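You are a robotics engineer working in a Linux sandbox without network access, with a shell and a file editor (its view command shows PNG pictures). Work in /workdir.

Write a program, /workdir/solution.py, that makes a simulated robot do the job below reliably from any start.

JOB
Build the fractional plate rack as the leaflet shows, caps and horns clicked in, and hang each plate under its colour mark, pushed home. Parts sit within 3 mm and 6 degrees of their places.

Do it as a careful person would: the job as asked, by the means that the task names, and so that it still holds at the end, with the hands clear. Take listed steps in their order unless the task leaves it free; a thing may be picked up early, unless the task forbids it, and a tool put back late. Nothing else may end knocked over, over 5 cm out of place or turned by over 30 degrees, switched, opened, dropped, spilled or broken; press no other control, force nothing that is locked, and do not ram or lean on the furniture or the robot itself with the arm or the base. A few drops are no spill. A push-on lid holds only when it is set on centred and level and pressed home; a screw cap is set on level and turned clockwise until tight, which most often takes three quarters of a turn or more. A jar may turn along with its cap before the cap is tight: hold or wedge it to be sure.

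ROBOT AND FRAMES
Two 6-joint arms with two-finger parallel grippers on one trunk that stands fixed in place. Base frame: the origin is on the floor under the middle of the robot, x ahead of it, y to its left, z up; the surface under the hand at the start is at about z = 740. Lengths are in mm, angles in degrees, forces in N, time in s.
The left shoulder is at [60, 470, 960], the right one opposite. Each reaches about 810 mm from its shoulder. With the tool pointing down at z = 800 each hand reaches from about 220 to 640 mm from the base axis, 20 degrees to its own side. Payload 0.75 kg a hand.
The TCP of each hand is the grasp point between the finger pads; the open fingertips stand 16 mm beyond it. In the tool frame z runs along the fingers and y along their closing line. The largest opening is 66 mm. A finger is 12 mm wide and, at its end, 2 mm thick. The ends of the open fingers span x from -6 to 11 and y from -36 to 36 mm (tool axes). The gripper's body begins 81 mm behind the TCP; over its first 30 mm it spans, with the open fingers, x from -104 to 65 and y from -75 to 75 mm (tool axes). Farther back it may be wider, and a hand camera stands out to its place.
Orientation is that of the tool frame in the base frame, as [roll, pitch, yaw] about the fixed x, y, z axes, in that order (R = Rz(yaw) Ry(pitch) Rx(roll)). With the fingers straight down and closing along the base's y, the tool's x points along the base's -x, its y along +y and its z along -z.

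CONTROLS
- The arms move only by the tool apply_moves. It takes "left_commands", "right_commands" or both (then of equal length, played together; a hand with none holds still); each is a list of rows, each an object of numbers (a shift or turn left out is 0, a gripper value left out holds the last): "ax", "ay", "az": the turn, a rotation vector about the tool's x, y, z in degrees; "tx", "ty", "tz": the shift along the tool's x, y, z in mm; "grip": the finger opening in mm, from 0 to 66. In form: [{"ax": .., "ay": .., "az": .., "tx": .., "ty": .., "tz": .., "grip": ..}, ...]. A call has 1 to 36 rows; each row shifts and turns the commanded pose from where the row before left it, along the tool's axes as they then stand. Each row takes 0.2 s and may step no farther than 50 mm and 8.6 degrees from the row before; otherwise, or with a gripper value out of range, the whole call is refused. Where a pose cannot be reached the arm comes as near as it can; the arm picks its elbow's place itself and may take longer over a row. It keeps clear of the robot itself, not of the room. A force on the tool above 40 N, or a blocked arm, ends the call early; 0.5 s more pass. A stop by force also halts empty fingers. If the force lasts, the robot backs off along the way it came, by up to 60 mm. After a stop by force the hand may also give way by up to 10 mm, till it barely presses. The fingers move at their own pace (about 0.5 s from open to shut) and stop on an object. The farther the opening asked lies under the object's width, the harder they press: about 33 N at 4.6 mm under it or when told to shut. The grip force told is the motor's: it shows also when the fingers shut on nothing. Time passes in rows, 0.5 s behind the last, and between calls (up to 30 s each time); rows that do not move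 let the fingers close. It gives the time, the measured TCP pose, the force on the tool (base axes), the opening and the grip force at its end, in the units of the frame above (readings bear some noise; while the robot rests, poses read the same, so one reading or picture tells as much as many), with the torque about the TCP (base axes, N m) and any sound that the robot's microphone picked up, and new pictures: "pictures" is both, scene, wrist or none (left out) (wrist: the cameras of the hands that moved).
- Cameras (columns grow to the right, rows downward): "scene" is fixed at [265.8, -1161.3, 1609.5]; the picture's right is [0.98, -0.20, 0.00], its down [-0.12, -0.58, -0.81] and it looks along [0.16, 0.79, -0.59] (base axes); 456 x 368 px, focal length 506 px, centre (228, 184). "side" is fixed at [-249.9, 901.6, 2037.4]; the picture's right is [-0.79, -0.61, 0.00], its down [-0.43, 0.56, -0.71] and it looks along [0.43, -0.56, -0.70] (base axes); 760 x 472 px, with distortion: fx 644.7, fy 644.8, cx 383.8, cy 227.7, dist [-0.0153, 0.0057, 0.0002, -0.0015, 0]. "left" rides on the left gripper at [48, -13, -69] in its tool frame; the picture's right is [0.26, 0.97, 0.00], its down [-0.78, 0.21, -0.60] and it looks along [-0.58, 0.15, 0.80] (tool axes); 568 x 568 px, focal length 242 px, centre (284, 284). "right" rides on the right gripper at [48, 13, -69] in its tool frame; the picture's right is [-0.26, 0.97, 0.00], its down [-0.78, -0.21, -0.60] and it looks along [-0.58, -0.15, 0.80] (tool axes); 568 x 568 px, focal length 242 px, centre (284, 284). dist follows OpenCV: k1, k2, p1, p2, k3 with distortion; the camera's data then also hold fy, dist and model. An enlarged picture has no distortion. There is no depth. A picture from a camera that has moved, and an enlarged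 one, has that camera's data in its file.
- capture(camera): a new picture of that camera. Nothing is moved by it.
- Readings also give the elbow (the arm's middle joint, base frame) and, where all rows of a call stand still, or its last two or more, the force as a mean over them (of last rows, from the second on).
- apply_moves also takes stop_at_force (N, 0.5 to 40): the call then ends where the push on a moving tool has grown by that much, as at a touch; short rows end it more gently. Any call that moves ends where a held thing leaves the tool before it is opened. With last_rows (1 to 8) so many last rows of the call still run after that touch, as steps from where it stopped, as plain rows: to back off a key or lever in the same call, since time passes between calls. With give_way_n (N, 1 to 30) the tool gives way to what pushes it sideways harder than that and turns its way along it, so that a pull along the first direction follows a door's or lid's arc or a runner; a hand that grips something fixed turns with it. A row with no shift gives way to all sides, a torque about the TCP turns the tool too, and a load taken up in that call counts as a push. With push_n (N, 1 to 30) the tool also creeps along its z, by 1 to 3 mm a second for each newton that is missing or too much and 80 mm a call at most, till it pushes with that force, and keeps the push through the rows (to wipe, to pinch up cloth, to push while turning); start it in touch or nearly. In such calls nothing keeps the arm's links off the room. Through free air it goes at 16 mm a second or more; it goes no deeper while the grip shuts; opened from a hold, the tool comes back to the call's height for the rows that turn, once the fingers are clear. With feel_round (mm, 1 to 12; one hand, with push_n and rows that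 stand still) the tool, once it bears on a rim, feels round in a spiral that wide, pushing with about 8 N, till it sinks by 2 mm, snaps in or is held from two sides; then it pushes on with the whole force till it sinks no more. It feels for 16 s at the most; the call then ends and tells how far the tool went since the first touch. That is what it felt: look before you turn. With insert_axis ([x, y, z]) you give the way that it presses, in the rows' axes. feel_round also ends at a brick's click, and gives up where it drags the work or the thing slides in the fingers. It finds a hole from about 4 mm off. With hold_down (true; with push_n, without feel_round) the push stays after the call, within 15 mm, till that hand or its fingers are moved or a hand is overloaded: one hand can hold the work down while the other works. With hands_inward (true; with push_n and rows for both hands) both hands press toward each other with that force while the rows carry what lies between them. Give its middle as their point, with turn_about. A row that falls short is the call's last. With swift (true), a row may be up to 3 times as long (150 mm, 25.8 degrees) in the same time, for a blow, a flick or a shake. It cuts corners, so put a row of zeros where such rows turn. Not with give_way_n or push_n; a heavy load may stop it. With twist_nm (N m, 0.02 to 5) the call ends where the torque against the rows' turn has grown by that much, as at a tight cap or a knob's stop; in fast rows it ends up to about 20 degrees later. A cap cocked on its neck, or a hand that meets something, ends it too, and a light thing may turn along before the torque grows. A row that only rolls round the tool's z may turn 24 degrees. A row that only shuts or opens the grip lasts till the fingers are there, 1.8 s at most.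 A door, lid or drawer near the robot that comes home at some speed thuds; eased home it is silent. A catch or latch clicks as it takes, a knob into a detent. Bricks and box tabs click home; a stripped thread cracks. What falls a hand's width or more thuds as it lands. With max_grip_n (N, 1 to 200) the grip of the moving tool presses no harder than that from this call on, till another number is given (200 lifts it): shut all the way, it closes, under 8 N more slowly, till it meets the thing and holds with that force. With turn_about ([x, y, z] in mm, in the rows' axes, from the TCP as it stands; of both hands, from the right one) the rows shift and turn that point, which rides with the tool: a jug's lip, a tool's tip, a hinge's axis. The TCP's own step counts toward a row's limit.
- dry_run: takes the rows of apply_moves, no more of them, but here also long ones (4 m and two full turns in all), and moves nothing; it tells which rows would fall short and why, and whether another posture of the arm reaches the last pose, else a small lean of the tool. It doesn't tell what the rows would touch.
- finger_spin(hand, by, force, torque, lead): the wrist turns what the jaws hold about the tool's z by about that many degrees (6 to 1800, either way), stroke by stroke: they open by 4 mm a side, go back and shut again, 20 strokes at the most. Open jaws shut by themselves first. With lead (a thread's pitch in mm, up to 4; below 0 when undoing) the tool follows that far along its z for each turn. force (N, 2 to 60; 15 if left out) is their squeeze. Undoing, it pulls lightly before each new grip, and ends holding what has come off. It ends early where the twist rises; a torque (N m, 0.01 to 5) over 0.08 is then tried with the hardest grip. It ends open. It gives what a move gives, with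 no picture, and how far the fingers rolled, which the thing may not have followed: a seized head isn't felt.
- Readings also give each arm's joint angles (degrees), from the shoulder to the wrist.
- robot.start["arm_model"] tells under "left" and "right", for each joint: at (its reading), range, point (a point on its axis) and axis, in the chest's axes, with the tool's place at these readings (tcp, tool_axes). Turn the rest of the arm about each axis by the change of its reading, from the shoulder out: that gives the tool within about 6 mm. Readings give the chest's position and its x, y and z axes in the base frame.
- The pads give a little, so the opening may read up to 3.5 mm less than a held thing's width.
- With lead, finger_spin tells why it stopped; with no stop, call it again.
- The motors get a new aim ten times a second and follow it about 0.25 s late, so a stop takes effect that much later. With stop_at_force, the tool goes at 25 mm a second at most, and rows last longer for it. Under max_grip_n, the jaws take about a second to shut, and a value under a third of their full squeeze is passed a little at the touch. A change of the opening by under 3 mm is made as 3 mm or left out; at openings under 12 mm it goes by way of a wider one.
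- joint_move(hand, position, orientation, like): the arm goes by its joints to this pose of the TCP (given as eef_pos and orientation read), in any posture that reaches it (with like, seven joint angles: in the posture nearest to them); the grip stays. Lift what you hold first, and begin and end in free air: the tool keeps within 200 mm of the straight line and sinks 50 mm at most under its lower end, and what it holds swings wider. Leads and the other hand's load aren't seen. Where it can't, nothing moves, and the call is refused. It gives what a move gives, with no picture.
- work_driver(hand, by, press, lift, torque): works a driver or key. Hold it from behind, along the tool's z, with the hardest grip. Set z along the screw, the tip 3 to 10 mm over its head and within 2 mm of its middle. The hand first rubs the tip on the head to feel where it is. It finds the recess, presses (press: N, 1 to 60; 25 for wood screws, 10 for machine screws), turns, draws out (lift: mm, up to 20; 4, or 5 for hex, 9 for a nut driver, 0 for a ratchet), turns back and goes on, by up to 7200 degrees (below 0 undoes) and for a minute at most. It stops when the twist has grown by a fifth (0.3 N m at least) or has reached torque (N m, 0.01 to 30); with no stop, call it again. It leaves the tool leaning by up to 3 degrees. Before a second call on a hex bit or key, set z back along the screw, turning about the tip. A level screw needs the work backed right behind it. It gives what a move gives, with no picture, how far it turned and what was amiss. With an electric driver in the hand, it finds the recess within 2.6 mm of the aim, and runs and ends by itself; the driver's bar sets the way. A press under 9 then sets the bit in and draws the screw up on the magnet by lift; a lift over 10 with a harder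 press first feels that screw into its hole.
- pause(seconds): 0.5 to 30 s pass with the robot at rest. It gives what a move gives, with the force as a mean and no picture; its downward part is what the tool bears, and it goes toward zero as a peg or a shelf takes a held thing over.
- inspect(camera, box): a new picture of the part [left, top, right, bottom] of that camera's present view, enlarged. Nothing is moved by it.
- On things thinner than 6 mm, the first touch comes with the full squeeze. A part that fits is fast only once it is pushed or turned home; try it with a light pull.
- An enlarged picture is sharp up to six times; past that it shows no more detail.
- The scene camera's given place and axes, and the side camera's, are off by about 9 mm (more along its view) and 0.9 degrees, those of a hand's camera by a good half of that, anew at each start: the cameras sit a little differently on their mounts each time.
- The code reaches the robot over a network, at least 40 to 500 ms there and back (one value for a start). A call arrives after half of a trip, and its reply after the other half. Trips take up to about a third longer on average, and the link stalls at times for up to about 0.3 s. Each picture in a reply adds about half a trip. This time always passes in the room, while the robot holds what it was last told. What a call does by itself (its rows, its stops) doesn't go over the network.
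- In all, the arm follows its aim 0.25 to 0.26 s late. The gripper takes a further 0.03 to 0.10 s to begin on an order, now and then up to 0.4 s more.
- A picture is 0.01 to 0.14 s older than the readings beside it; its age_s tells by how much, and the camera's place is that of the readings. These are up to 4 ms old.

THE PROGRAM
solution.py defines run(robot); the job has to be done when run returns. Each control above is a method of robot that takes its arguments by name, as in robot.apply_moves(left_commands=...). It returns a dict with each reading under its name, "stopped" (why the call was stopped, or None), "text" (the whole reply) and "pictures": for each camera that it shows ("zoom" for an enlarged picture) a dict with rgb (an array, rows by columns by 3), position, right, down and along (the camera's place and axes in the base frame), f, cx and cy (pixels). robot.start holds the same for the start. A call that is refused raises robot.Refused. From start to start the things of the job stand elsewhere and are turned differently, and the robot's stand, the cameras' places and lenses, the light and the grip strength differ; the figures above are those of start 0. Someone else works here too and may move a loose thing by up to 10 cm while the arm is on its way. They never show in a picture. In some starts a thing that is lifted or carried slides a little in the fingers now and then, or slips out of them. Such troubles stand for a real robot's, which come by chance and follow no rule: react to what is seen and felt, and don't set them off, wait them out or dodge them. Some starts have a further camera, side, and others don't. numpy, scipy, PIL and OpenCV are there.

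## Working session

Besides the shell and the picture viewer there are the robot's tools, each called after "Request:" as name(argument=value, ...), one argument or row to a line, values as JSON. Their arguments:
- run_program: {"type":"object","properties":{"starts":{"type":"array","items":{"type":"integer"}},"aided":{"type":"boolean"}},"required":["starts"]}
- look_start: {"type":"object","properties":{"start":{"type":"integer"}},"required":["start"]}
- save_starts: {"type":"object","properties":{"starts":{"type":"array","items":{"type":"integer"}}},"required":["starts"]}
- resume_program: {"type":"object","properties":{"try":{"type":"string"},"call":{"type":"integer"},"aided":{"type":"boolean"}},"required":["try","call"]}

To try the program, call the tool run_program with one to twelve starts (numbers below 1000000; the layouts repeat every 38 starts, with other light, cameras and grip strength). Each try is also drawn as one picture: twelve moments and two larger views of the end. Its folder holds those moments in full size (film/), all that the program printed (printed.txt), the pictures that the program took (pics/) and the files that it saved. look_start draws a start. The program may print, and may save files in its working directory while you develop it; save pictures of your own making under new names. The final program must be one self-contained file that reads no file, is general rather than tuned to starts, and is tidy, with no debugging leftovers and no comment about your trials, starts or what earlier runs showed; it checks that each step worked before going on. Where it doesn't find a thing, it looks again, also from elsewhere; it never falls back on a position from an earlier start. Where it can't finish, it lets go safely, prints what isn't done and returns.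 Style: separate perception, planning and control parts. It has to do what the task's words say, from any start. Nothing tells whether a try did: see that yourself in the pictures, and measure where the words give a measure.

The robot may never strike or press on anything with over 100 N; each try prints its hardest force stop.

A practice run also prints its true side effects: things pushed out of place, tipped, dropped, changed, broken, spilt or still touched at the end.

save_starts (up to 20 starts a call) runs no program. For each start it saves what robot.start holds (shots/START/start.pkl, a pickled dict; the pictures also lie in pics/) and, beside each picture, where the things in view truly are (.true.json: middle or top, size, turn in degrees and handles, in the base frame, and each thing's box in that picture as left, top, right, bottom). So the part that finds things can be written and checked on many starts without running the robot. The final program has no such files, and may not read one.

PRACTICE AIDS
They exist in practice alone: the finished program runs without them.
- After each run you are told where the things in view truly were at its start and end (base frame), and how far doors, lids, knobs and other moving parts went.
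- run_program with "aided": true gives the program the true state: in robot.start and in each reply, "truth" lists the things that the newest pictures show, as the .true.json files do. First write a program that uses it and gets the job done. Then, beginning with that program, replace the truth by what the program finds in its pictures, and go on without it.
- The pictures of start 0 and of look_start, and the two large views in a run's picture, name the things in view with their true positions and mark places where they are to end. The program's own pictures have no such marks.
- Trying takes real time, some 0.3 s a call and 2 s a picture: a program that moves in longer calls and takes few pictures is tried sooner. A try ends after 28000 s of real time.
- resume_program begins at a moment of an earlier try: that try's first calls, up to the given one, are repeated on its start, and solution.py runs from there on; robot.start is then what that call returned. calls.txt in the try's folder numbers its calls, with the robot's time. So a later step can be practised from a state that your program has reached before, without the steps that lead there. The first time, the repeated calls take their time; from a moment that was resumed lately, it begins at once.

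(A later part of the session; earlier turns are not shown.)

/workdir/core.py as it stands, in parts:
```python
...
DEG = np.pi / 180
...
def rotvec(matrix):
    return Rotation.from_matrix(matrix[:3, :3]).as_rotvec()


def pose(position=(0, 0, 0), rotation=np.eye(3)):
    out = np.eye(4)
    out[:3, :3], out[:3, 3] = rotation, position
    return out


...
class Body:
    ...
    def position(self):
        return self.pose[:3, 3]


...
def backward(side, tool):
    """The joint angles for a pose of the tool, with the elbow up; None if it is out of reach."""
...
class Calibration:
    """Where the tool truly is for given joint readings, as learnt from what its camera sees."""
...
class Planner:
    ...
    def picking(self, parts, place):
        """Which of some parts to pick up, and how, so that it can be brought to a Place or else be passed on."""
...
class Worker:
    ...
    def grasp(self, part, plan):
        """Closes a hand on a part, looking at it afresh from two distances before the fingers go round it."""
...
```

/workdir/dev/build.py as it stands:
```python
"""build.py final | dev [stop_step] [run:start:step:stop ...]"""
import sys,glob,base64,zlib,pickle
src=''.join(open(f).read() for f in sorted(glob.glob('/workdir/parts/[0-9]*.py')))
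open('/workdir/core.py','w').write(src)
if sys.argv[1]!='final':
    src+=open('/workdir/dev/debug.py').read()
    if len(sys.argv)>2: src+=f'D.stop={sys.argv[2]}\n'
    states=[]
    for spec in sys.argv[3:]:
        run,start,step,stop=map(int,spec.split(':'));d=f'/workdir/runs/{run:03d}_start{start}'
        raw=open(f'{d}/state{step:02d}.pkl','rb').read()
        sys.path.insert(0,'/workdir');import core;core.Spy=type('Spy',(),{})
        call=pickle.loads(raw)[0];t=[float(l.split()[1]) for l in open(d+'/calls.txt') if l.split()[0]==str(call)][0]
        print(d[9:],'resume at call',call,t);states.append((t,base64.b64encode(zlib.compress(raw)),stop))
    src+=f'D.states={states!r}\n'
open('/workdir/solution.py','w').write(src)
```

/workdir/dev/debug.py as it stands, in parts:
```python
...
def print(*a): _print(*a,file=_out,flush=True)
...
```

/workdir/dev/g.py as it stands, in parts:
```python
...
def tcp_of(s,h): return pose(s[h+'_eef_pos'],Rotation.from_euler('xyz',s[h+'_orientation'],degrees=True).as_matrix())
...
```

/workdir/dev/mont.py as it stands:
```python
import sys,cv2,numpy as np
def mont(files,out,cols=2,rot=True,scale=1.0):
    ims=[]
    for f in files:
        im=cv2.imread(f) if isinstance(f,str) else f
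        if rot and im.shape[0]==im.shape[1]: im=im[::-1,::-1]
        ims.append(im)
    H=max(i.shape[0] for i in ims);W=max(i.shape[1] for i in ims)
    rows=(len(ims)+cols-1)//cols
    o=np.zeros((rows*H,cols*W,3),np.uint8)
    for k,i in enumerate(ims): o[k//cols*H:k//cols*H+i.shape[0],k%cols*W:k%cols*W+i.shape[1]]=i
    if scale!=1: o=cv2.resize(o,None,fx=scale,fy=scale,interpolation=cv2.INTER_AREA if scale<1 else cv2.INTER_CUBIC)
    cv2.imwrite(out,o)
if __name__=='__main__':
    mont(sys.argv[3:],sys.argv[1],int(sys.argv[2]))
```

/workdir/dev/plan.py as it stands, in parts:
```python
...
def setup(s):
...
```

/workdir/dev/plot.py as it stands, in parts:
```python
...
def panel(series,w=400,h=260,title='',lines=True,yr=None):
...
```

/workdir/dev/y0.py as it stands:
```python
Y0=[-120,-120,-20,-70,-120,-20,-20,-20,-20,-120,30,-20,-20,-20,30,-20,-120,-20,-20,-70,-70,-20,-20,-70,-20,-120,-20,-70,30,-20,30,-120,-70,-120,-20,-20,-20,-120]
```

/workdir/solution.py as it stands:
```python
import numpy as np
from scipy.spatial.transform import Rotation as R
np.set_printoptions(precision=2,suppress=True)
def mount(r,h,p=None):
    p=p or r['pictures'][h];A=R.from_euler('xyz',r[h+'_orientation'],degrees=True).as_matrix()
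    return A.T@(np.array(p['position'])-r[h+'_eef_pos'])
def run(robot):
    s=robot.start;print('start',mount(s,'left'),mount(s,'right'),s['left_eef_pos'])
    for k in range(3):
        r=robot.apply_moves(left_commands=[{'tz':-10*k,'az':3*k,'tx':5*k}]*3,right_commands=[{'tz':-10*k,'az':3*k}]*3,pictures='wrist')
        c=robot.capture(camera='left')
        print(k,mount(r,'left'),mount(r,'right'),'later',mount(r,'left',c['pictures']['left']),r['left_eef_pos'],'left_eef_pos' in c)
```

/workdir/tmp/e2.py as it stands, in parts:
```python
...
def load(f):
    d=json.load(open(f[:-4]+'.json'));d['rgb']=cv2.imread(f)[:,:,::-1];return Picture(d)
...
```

```bash
cd /workdir && ./py dev/build.py dev 19; dev/lg 32 0 38 9 | cut -c1-200 | head -40; dev/lg 32 90 130 6 | cut -c1-200; cat dev/plan.py
```

```text
1 l move 141 err [0.1 -0.6 -1.8 -0.5 0.2 0.] F[6.2 -6.6 2.4] g65.9
3 eye left 0.88 [1.6 -1.5 -6. 0. 0.1 0.1]
4 r move 129 err [-0.8 -0.7 -0.1 0.5 0. 0.1] F[5.3 6.3 2.5] g65.9
6 eye right 0.88 [-2.4 -3. 8.8 0.1 0.1 -0.2]
10 kit (array([493. , -121.7, 740.]), array([0. , 0. , -0.3]))
14 search for panel [([151, 2, 50], -87.0, 90)]
14 guesses -19@102.0,0 -25@101.1,0 -33@119.7,0 2@125.4,0 -9@120.3,0 -13@150.9,0 66@149.0,0 -18@144.5,0 -25@170.3,0
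14 meas panel q0.75/263 d[-4.8 2. 0. 0. 0.6 2.9] at [150.2 2. 0.] r[0. 0.6 2.9] err [-0.3 -0.1 0.] yaw -87.0 tilt 90 
14 search panel True
18 guesses -57@221.8,0 -48@222.2,0 101@216.0,1 99@215.9,1 101@216.0,1 99@215.9,1 101@216.0,1 99@216.0,1 -24@190.0,-0
18 meas leaflet q0.85/289 d[51.1 27.7 0.7 0. -0. 7.7] at [216. -2. 0.7] r[0. -0. 2.7] 
18 search for cap [([-125, -480, 7], -35.0, 0), ([-105, -263, 7], 179.0, 0)]
19 bear right q0.28/41 [0. -0. 0. -0. 0. 0.] BAD
20 guesses -40@-100.6,11 -92@-109.6,11 85@-105.6,12 85@-105.6,12 85@-105.6,12 -72@-106.8,11 -78@-102.3,11 -82@-105.1,11 -77@-101.1,11
20 meas cap q0.88/223 d[0.2 0.9 1.3 -0.1 -0.1 28.5] at [-105.6 -265.8 12.3] r[-0.1 0. 88.8] err [-0.6 -2.9 1.8] yaw 179.0 tilt 0 
20 search cap True
20 search for cap [([-125, -480, 7], -35.0, 0), ([-105, -263, 7], 179.0, 0)]
22 guesses -60@-125.4,11 70@-125.7,13 69@-125.7,13 69@-125.7,13 -47@-134.7,11 -47@-134.7,11 -63@-127.2,11 -41@-123.2,11 -36@-121.0,10
22 meas cap q0.83/208 d[3.1 3.5 2.2 -0.4 0. 24.7] at [-125.7 -483.3 13.2] r[-0.4 0.1 55.] err [-0.7 -3.3 2.7] yaw -35.0 tilt 0 
22 search cap True
22 === STEP 0 the panel
the panel: the panel is out of reach
24 rack q0.80 sure 2.5 d[-0.6 -0.2 0. 0. 0. 0.1] at [0. 0. 0.] [0. 0. 0.] 
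the panel: the panel is out of reach
26 rack q0.80 sure 4.4 d[-1.3 0.2 0. 0. 0. 0.2] at [-1.3 0.2 0.] [0. 0. 0.2] 
the panel: the panel is out of reach
28 rack q0.79 sure 1.2 d[-0.4 0.2 0. 0. 0. 0.] at [-1.3 0.2 0.] [0. 0. 0.2] 
the panel: the panel is out of reach
30 rack q0.79 sure 2.4 d[-0.7 0.4 0. 0. 0. 0.] at [-1.3 0.2 0.] [0. 0. 0.2] 
the panel: the panel is out of reach
32 rack q0.79 sure 3.5 d[-1. 0.6 0. 0. 0. 0.1] at [-2.3 0.7 0.] [0. 0. 0.3] 
the panel: the panel is out of reach
34 rack q0.79 sure 1.0 d[-0.3 0.1 0. 0. 0. -0.] at [-2.3 0.7 0.] [0. 0. 0.3] 
the panel: the panel is out of reach
36 rack q0.79 sure 1.6 d[-0.5 0.2 0. 0. 0. 0.] at [-2.3 0.7 0.] [0. 0. 0.3] 
the panel: the panel is out of reach
Stopped: the panel could not be put in.
37 l move 188 err [-3.7 -0.9 0.2 -0.5 0.1 -0.1] F[5.9 -1.8 2.7] g65.9
38 r move 186 err [-0.6 1.4 -1. 0.7 0.2 -0.2] F[5.8 1.9 2.6] g65.9
Not done: the panel, the left cap, the right cap, the horn under the white mark, the horn under the orange mark, the horn under the teal mark, the bumper under the orange mark, the bumper under the te
90 l touch 2 err [0.4 -0.7 0.8 -0.1 0.1 -0.1] F[5. -3.7 10.6] g29.7
91 TEXT heard: snap
91 l push 20 moved [-0.4 0.2 -1.3 0.1 0.1 -0.] F[-3.6 1.8 14.] g29.7
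92 l push 0 moved [-0.1 -0.1 -0. 0. 0.1 -0.1] F[-1.2 1.6 3.5] g29.7
93 l grip 38.2 -> 38.6 0.1N
94 l move 45 err [-1.1 1.6 -7.8 0.8 0.8 -0.1] F[-0.5 -0.6 -4.6] g38.6
96 guesses 77@0.0,113 76@-0.1,114 -54@0.2,123
96 meas cap q0.81/245 d[0. 0.5 -0.4 1.3 -1.3 0.2] at [0. 167.5 113.1] r[2. 2.1 -179.8] err [0.1 0.6 -0.4] yaw 89.0 tilt 0 
96 === STEP 2 the right cap
the right cap: the cap is out of reach
98 rack q0.79 sure 1.7 d[-0.1 0.2 0. 0. 0. -0.] at [0. 0. 0.] [0. 0. 0.] 
the right cap: the cap is out of reach
100 rack q0.80 sure 2.4 d[-0.1 0.4 0. 0. 0. -0.] at [0. 0. 0.] [0. 0. 0.] 
the right cap: the cap is out of reach
102 rack q0.81 sure 3.2 d[-0.3 0.3 0. 0. 0. 0.] at [-0.3 0.3 0.] [0. 0. 0.] 
the right cap: the cap is out of reach
104 rack q0.81 sure 3.1 d[0.3 -0.2 0. 0. 0. -0.] at [-0. 0. 0.] [0. 0. -0.] 
the right cap: the cap is out of reach
106 rack q0.81 sure 0.3 d[-0. 0. 0. 0. 0. -0.] at [-0. 0. 0.] [0. 0. -0.] 
106 grasp cap 7.1 right w30.2 q[20 67 40 14 47 -36] z[0.3 0.4 -0.9] q[24 31 89 32 52 -87] z[0. 0.5 -0.9]
107 r move 440 err [-2.5 -0.7 -8.6 -0.3 0.9 -0.3] F[-15.5 -5.2 1.5] g48.5
109 r move 34 err [-1.3 -0.3 -3. 0.1 0.5 0.] F[-17.3 -7.3 3.2] g48.5
110 r move 3 err [-0.1 -0.1 -0.4 -0.1 0.2 0.5] F[-17.7 -7.8 3.4] g48.5
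112 r move 14 err [0.2 -0.6 -1.2 0.1 0.2 0.1] F[-19.1 -8.2 3.7] g48.5
113 r grip 0 -> 29.7 26.3N
114 r move 45 err [0.8 1.3 -0.3 0.1 -0.2 0.1] F[13. 4.3 -5.] g29.7
114 carry 0.9 right w30.2 q[24 31 89 32 53 -87] z[-0. 0.5 -0.9]
115 r move 213 err [-0.3 -0.9 -1.8 -0.1 0.3 -0.2] F[10.7 4.3 -3.] g29.7
116 l move 280 err [-0.9 1.8 -7.6 1. 0.3 0.] F[-4.5 10.5 0.5] g65.7
119 r move 14 err [-1.3 -0.5 -0.9 -0.2 0.3 0.2] F[9.9 4.3 -3.7] g29.7
120 r touch 10 err [-1.1 -0.9 -0.6 0. 0.2 -0.3] F[-7.8 -3.5 2.7] g29.7
121 r touch 9 err [0.5 0. -0.4 0. -0.3 -0.3] F[-8.3 -3.3 2.] g29.7
124 r touch 2 err [0.9 0.7 1.6 0.3 -0.1 -0.3] F[4.8 1.7 7.4] g29.7
125 TEXT heard: snap
125 r push 20 moved [-0.4 -0.4 -1.2 0.2 0.2 -0.2] F[-2. -0.5 11.7] g29.7
126 r push 0 moved [0. 0.1 0. 0. -0. 0.1] F[3.7 2. 0.] g29.7
127 r grip 38.2 -> 38.6 0.0N
128 r move 50 err [-1.2 -1.1 -2.7 0.1 0.5 -0.1] F[-0.3 0.5 -4.9] g38.6
130 guesses 83@0.1,114 82@-0.1,114 -69@1.0,124
130 meas cap q0.85/234 d[0.1 -0. 0. -0.1 0.7 -0.7] at [0.1 -167. 113.5] r[1.1 0.2 179.3] err [0. 0. 0.] yaw -91.0 tilt 0 
130 === STEP 3 the horn under the white mark
130 grasp horn 3.2 right w47.4 q[17 38 92 -14 31 24] z[0.3 -0. -0.9] q[47 35 89 -23 44 58] z[0.3 -0. -0.9]
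from g import *
from y0 import Y0
import time,json,glob,os
class R: pass
def setup(s):
    r=R();r.start=pickle.load(open(f'/workdir/shots/{s}/start.pkl','rb'));w=Worker(r)
    sc=Scene(pose([490,Y0[s],740]));T={}
    for f in glob.glob(f'/workdir/shots/{s}/**/*.true.json',recursive=True):
        j=json.load(open(f))
        for t in (j if isinstance(j,list) else j.get('things',j)): T[(t['name'],tuple(round(x) for x in t['centre']))]=t
    for t in T.values():
        if 'cap' in t['name']: sc.parts.append(Part('cap',on_table(*t['centre'][:2],t['yaw']*DEG,11)))
        if 'panel' in t['name'] and t['tilt']==90: sc.parts[0].pose=on_table(*t['centre'][:2],(t['yaw']+90)*DEG,t['centre'][2]-790)
    LF=pickle.load(open('/workdir/dev/leaflets.pkl','rb'))[s];sc.bystanders.append(Body('leaflet',leaflet_solids(),LF[0]));sc.panel.pose=LF[1]
    w.scene=w.sight.scene=sc;w.planner=Planner(sc,w.arms)
    for a in w.arms.values(): a.q=w.rest_posture(a)
    return w
def qs(arm,T): return ','.join(str(int(round(v))) for v in arm.calibration.joints(T)[2:]/DEG)+'z'+','.join(f'{v:.1f}' for v in T[:3,2])
def show(t):
    if t.arm is None: return 'NONE'
    return f'{t.cost:.1f} {t.arm.side[0]} w{t.grasp.width:.0f} '+' '.join(qs(t.arm,T) for T in t.tools)
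def hold(part,t):
    a=t.arm;a.q=a.calibration.joints(t.tools[0]);a.opening=t.grasp.width;a.take(part,t.grasp);return a
def dry(s,upto=19,verbose=True):
    w=setup(s);pl=w.planner;job=Job(w);out=[]
    for k,st in enumerate(job.steps[:upto]):
        t0=time.time();free=[p for p in w.scene.parts if p.kind==st.kind and not p.built]
        try: part,t=pl.picking(free,st.place)
        except Trouble as e: print(' ',s,k,'NONE',e,[(p.position.round(),(rotvec(p.pose)/DEG).round()) for p in free],flush=True);st.part=free[0];free[0].pose=st.seat;free[0].built=True;continue
        txt=show(t);a=hold(part,t);t=pl.placing(a,st.place)
        if not t.arm:
            try:
                if st.kind in ROUND:
                    T,t=pl.handover(a,a.twin,st.place);txt+=' HANDOVER '+qs(a,T)+' > '+show(t);a.held=None;part.pose=T@a.hold
                    t=pl.placing(hold(part,t),st.place);t.arm.held=None
                else:
                    p,t=pl.stopover(part,st.place,partial(pl.placing,a));txt+=f' STOPOVER {p.pose[:3,3]} '+show(t);part.pose=p.pose;t=pl.transfer(part,[place_of(part),st.place])
                txt+=' > '+show(t)
            except Trouble as e: txt+=' NONE '+str(e);t=NO_TRANSFER
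        a.held=None
        st.part=part
        if t.arm and st.kind=='horn':
            a=t.arm;a.opening=47;a.q=a.calibration.joints(shifted(t.tools[-1],[-15,0,0]));part.pose=shifted(st.seat,[-15,0,0])
            c,p=min((pl.press(b,b.pose,touches(e,-EZ,70),-15*EZ,a) for b,e in st.spots().items()),key=lambda x:x[0])
            txt+=' BRACE '+(f'{c:.1f} {(apply(p[1],TIP)-w.scene.base.position).round()} {qs(*p)} gap{arms_gap(p[0],[p[0].calibration.joints(p[1])],a,a.q,True):.0f}' if p else 'NONE')
        part.pose=st.seat;part.built=True
        if st.kind in RINGS and (st.free>44 or st.kind=="white"):
            c,p=pl.press(part,part.pose,touches_along_horn(st.on_horn(st.free-st.ring.thickness/2)),28*EX);txt+=' PRESS '+(f'{c:.1f} {p[0].side[0]} {qs(*p)}' if p else 'NONE')
        if verbose or 'NONE' in txt or 'OVER' in txt: print(' ',s,k,st.kind,txt,f'{time.time()-t0:.0f}s',flush=True)
if __name__=='__main__':
    for s in sys.argv[1:]: print('start',s,Y0[int(s)]);dry(int(s),int(os.environ.get('UPTO',19)))
```

```bash
cd /workdir; cat > tmp/e4.py <<'E'
from g import *
d=pickle.load(open('/workdir/shots/0/start.pkl','rb'))
for j in d['arm_model']['left']['joints'] if isinstance(d['arm_model']['left'],dict) and 'joints' in d['arm_model']['left'] else [d['arm_model']['left']]: print(j)
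print(backward('left',tcp_of(d,'left'))/DEG,d['left_joint angles'])
E
./py tmp/e4.py
```

```text
{'at': [41.62, 12.18, 0.0, 86.26, 0.03, 82.82, 41.41], 'range': [[-175.0, 175.0], [-104.0, 70.0], [0.0, 0.0], [2.0, 178.0], [-175.0, 175.0], [-105.0, 126.0], [-175.0, 175.0]], 'point': [[60.0, 470.0, -48.1], [60.0, 470.0, 0.0], [60.0, 470.0, 0.0], [150.8, 389.3, 280.7], [298.7, 257.9, 251.4], [372.7, 192.2, 236.7], [370.9, 193.7, 132.0]], 'axis': [[0.0, 0.0, -1.0], [0.6642, 0.7476, 0.0], [0.0, 0.0, 0.0], [0.6642, 0.7476, 0.0], [-0.7395, 0.657, 0.1466], [0.6641, 0.7476, -0.0006], [0.0167, -0.0141, 0.9998]], 'slides': [False, False, False, False, False, False, False], 'tcp': [369.4, 195.0, 37.0], 'tool_axes': [[-0.9999, 0.0027, 0.0159], [0.003, 0.9999, 0.014], [-0.0159, 0.0141, -0.9998]]}
[-41.65  12.07  86.38   0.    82.76 -41.45] [41.6, 12.2, 0.0, 86.3, 0.0, 82.8, 41.4]
```

```bash
cd /workdir && cat > dev/reach.py <<'E'
from plan import *
rng=np.random.default_rng(1)
def trial(s,n):
    w=setup(s);pl=w.planner;job=Job(w);out=[]
    caps=[p for p in w.scene.parts if p.kind=='cap']
    todo=([(w.scene.panel,job.steps[0])] if abs(w.scene.panel.pose[0,3]-595)>3 else [])+[(c,job.steps[2]) for c in caps if c.position[0]>560 or c.position[0]<280]
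    for part,st in todo:
        if part.kind=='cap': w.scene.panel.pose=job.steps[0].seat
        res=[];t0=time.time()
        for k in range(n):
            for a in w.arms.values():
                a.calibration=Calibration(a.side);e=a.calibration.errors
                if k: e.mean=rng.normal(size=24)*np.sqrt(np.diag(e.covariance))
            try: p,t=pl.picking([part],st.place);res.append(f'{t.cost:.1f}{t.arm.side[0]}{t.grasp.width:.0f}')
            except Trouble: res.append('NONE')
        print(s,part.kind,part.position.round(),(rotvec(part.pose)/DEG).round(),*res,f'{(time.time()-t0)/n:.1f}s',flush=True)
if __name__=='__main__':
    for s in sys.argv[2:]: trial(int(s),int(sys.argv[1]))
E
(timeout 560 ./py dev/reach.py 6 $(seq 0 2 37) > tmp/r0.txt 2>&1 &) ; timeout 560 ./py dev/reach.py 6 $(seq 1 2 37) > tmp/r1.txt 2>&1; sleep 20; sort -n tmp/r0.txt tmp/r1.txt
```

```text
0 cap [ 667. -331.  751.] [  0.   0. -62.] 0.7r30 0.5r30 0.7r30 0.6r30 1.0r30 0.7r30 0.1s
1 panel [ 643. -133.  740.] [-0. -0.  2.] 9.7r12 6.3r12 10.2r12 11.5r12 NONE 10.2r12 0.2s
3 cap [ 244. -345.  751.] [  0.   0. -81.] 0.5r30 0.5r30 0.5r30 0.5r30 0.5r30 0.7r30 0.1s
4 cap [ 644. -446.  751.] [  -0.   -0. -161.] 5.9r30 6.7r30 6.5r30 6.3r30 4.7r30 3.3r21 0.2s
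4 panel [622. -86. 746.] [-2. 70.  3.] NONE NONE NONE NONE NONE NONE 0.2s
5 cap [ 246. -277.  751.] [  -0.   -0. -172.] 0.6r30 1.1r30 0.7r30 0.5r30 0.1r30 0.5r30 0.1s
9 panel [ 641. -118.  740.] [-0.  0.  3.] 11.8r12 NONE 9.9r12 11.5r12 8.6r12 NONE 0.2s
13 cap [ 209. -268.  751.] [  -0.   -0. -152.] 0.9r30 0.7r30 1.5r30 1.2r30 1.2r30 1.8r30 0.1s
15 cap [ 715. -273.  751.] [  -0.   -0. -156.] 2.7r21 2.0r21 2.4r21 2.3r21 2.8r21 5.0r21 0.4s
19 cap [ 665. -349.  751.] [ 0.  0. 54.] 4.4r30 4.0r30 3.6r30 4.7r30 4.8r30 4.7r30 0.1s
21 cap [ 215. -203.  751.] [  0.   0. 158.] 0.2r30 0.5r30 0.1r30 0.1r30 0.1r30 0.2r30 0.1s
23 cap [ 660. -113.  751.] [  -0.   -0. -152.] 5.0r21 4.5r21 4.8r21 4.3r21 3.2r21 4.8r21 0.6s
25 cap [ 603. -607.  751.] [  0.   0. -62.] 0.2r30 0.3r30 0.2r30 0.2r30 0.2r30 0.2r30 0.1s
27 cap [ 670. -249.  751.] [  0.   0. 106.] 1.1r30 1.1r30 1.2r30 1.0r30 1.0r30 1.2r30 0.1s
27 panel [558. -70. 740.] [ 0. -0. -2.] 1.4r12 1.4r12 1.1r12 1.6r12 1.4r12 1.0r12 0.2s
33 cap [ 274. -289.  751.] [  0.   0. 173.] 0.5r30 0.2r30 0.2r30 0.2r30 0.2r30 0.2r30 0.1s
33 panel [ 646. -119.  740.] [ 0. -1. -6.] 6.2r12 6.3r12 9.5r12 4.9r12 7.9r12 6.4r12 0.2s
37 panel [ 558. -116.  740.] [-0. -0.  1.] 0.8r12 1.1r12 0.8r12 0.8r12 0.5r12 1.4r12 0.2s
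```

```bash
cd /workdir && sleep 30; cat tmp/r0.txt; pgrep -f reach.py
```

```text
0 cap [ 667. -331.  751.] [  0.   0. -62.] 0.7r30 0.5r30 0.7r30 0.6r30 1.0r30 0.7r30 0.1s
4 panel [622. -86. 746.] [-2. 70.  3.] NONE NONE NONE NONE NONE NONE 0.2s
4 cap [ 644. -446.  751.] [  -0.   -0. -161.] 5.9r30 6.7r30 6.5r30 6.3r30 4.7r30 3.3r21 0.2s
6 cap [ 686. -204.  751.] [  -0.   -0. -134.] 7.0r21 15.5r21 6.6r21 6.7r21 6.1r21 15.8r21 9.9s
8 cap [ 695. -432.  751.] [  -0.   -0. -135.] 3.1r30 2.4r30 3.3r30 2.2r30 2.5r30 3.0r30 0.1s
8 cap [ 224. -320.  751.] [  -0.   -0. -142.] 1.1r30 1.1r30 1.4r30 1.3r30 1.5r30 1.0r30 0.1s
10 panel [599.  26. 740.] [-0.  0. -0.] 9.6l12 9.6l12 10.0l12 NONE 9.8l12 NONE 0.2s
14 cap [ 656. -176.  751.] [ 0.  0. 11.] 5.9r21 4.5r21 6.4r21 7.5r21 5.5r21 5.0r21 0.4s
14 cap [ 706. -386.  751.] [  0.   0. 134.] 1.5r30 1.3r30 1.4r30 1.4r30 1.1r30 1.4r30 0.1s
16 cap [ 661. -231.  751.] [  0.   0. -79.] 1.1r30 1.2r30 0.9r30 0.9r30 1.3r30 1.1r30 0.1s
18 panel [558. -23. 740.] [0. 2. 3.] 4.6r12 4.3r12 3.5r12 5.8r12 4.8r12 3.4r12 0.3s
18 cap [ 707. -369.  751.] [  0.   0. 127.] 1.3r30 1.4r30 1.9r30 1.4r30 1.5r30 1.2r30 0.1s
22 cap [ 567. -546.  751.] [  0.   0. -81.] 0.0r30 0.1r30 0.1r30 0.0r30 0.1r30 0.0r30 0.1s
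24 cap [ 673. -387.  751.] [  -0.   -0. -155.] 3.7r30 3.3r30 3.4r30 3.9r30 3.2r30 3.2r30 0.1s
26 cap [ 705. -382.  751.] [ 0.  0. 79.] 1.9r30 2.1r30 2.2r30 1.3r30 1.0r30 2.3r30 0.1s
32 panel [552. -65. 740.] [-0. -0.  1.] 1.4r12 1.3r12 1.4r12 1.2r12 1.1r12 1.8r12 0.2s
32 cap [ 673. -439.  751.] [ 0.  0. 28.] 3.3r30 3.4r30 3.6r30 3.3r30 3.0r30 3.1r30 0.1s
34 panel [573. -19. 745.] [  0. -42.   0.] 5.1r12 6.3r12 5.7r12 6.1r12 3.1r12 5.6r12 0.2s
34 cap [ 706. -288.  751.] [  0.   0. 134.] 2.1r30 2.3r30 13.8r30 1.8r30 2.2r30 2.0r30 0.1s
34 cap [ 622. -506.  751.] [ 0.  0. 37.] 0.4r30 0.5r30 0.3r30 0.4r30 0.4r30 0.2r30 0.1s
```

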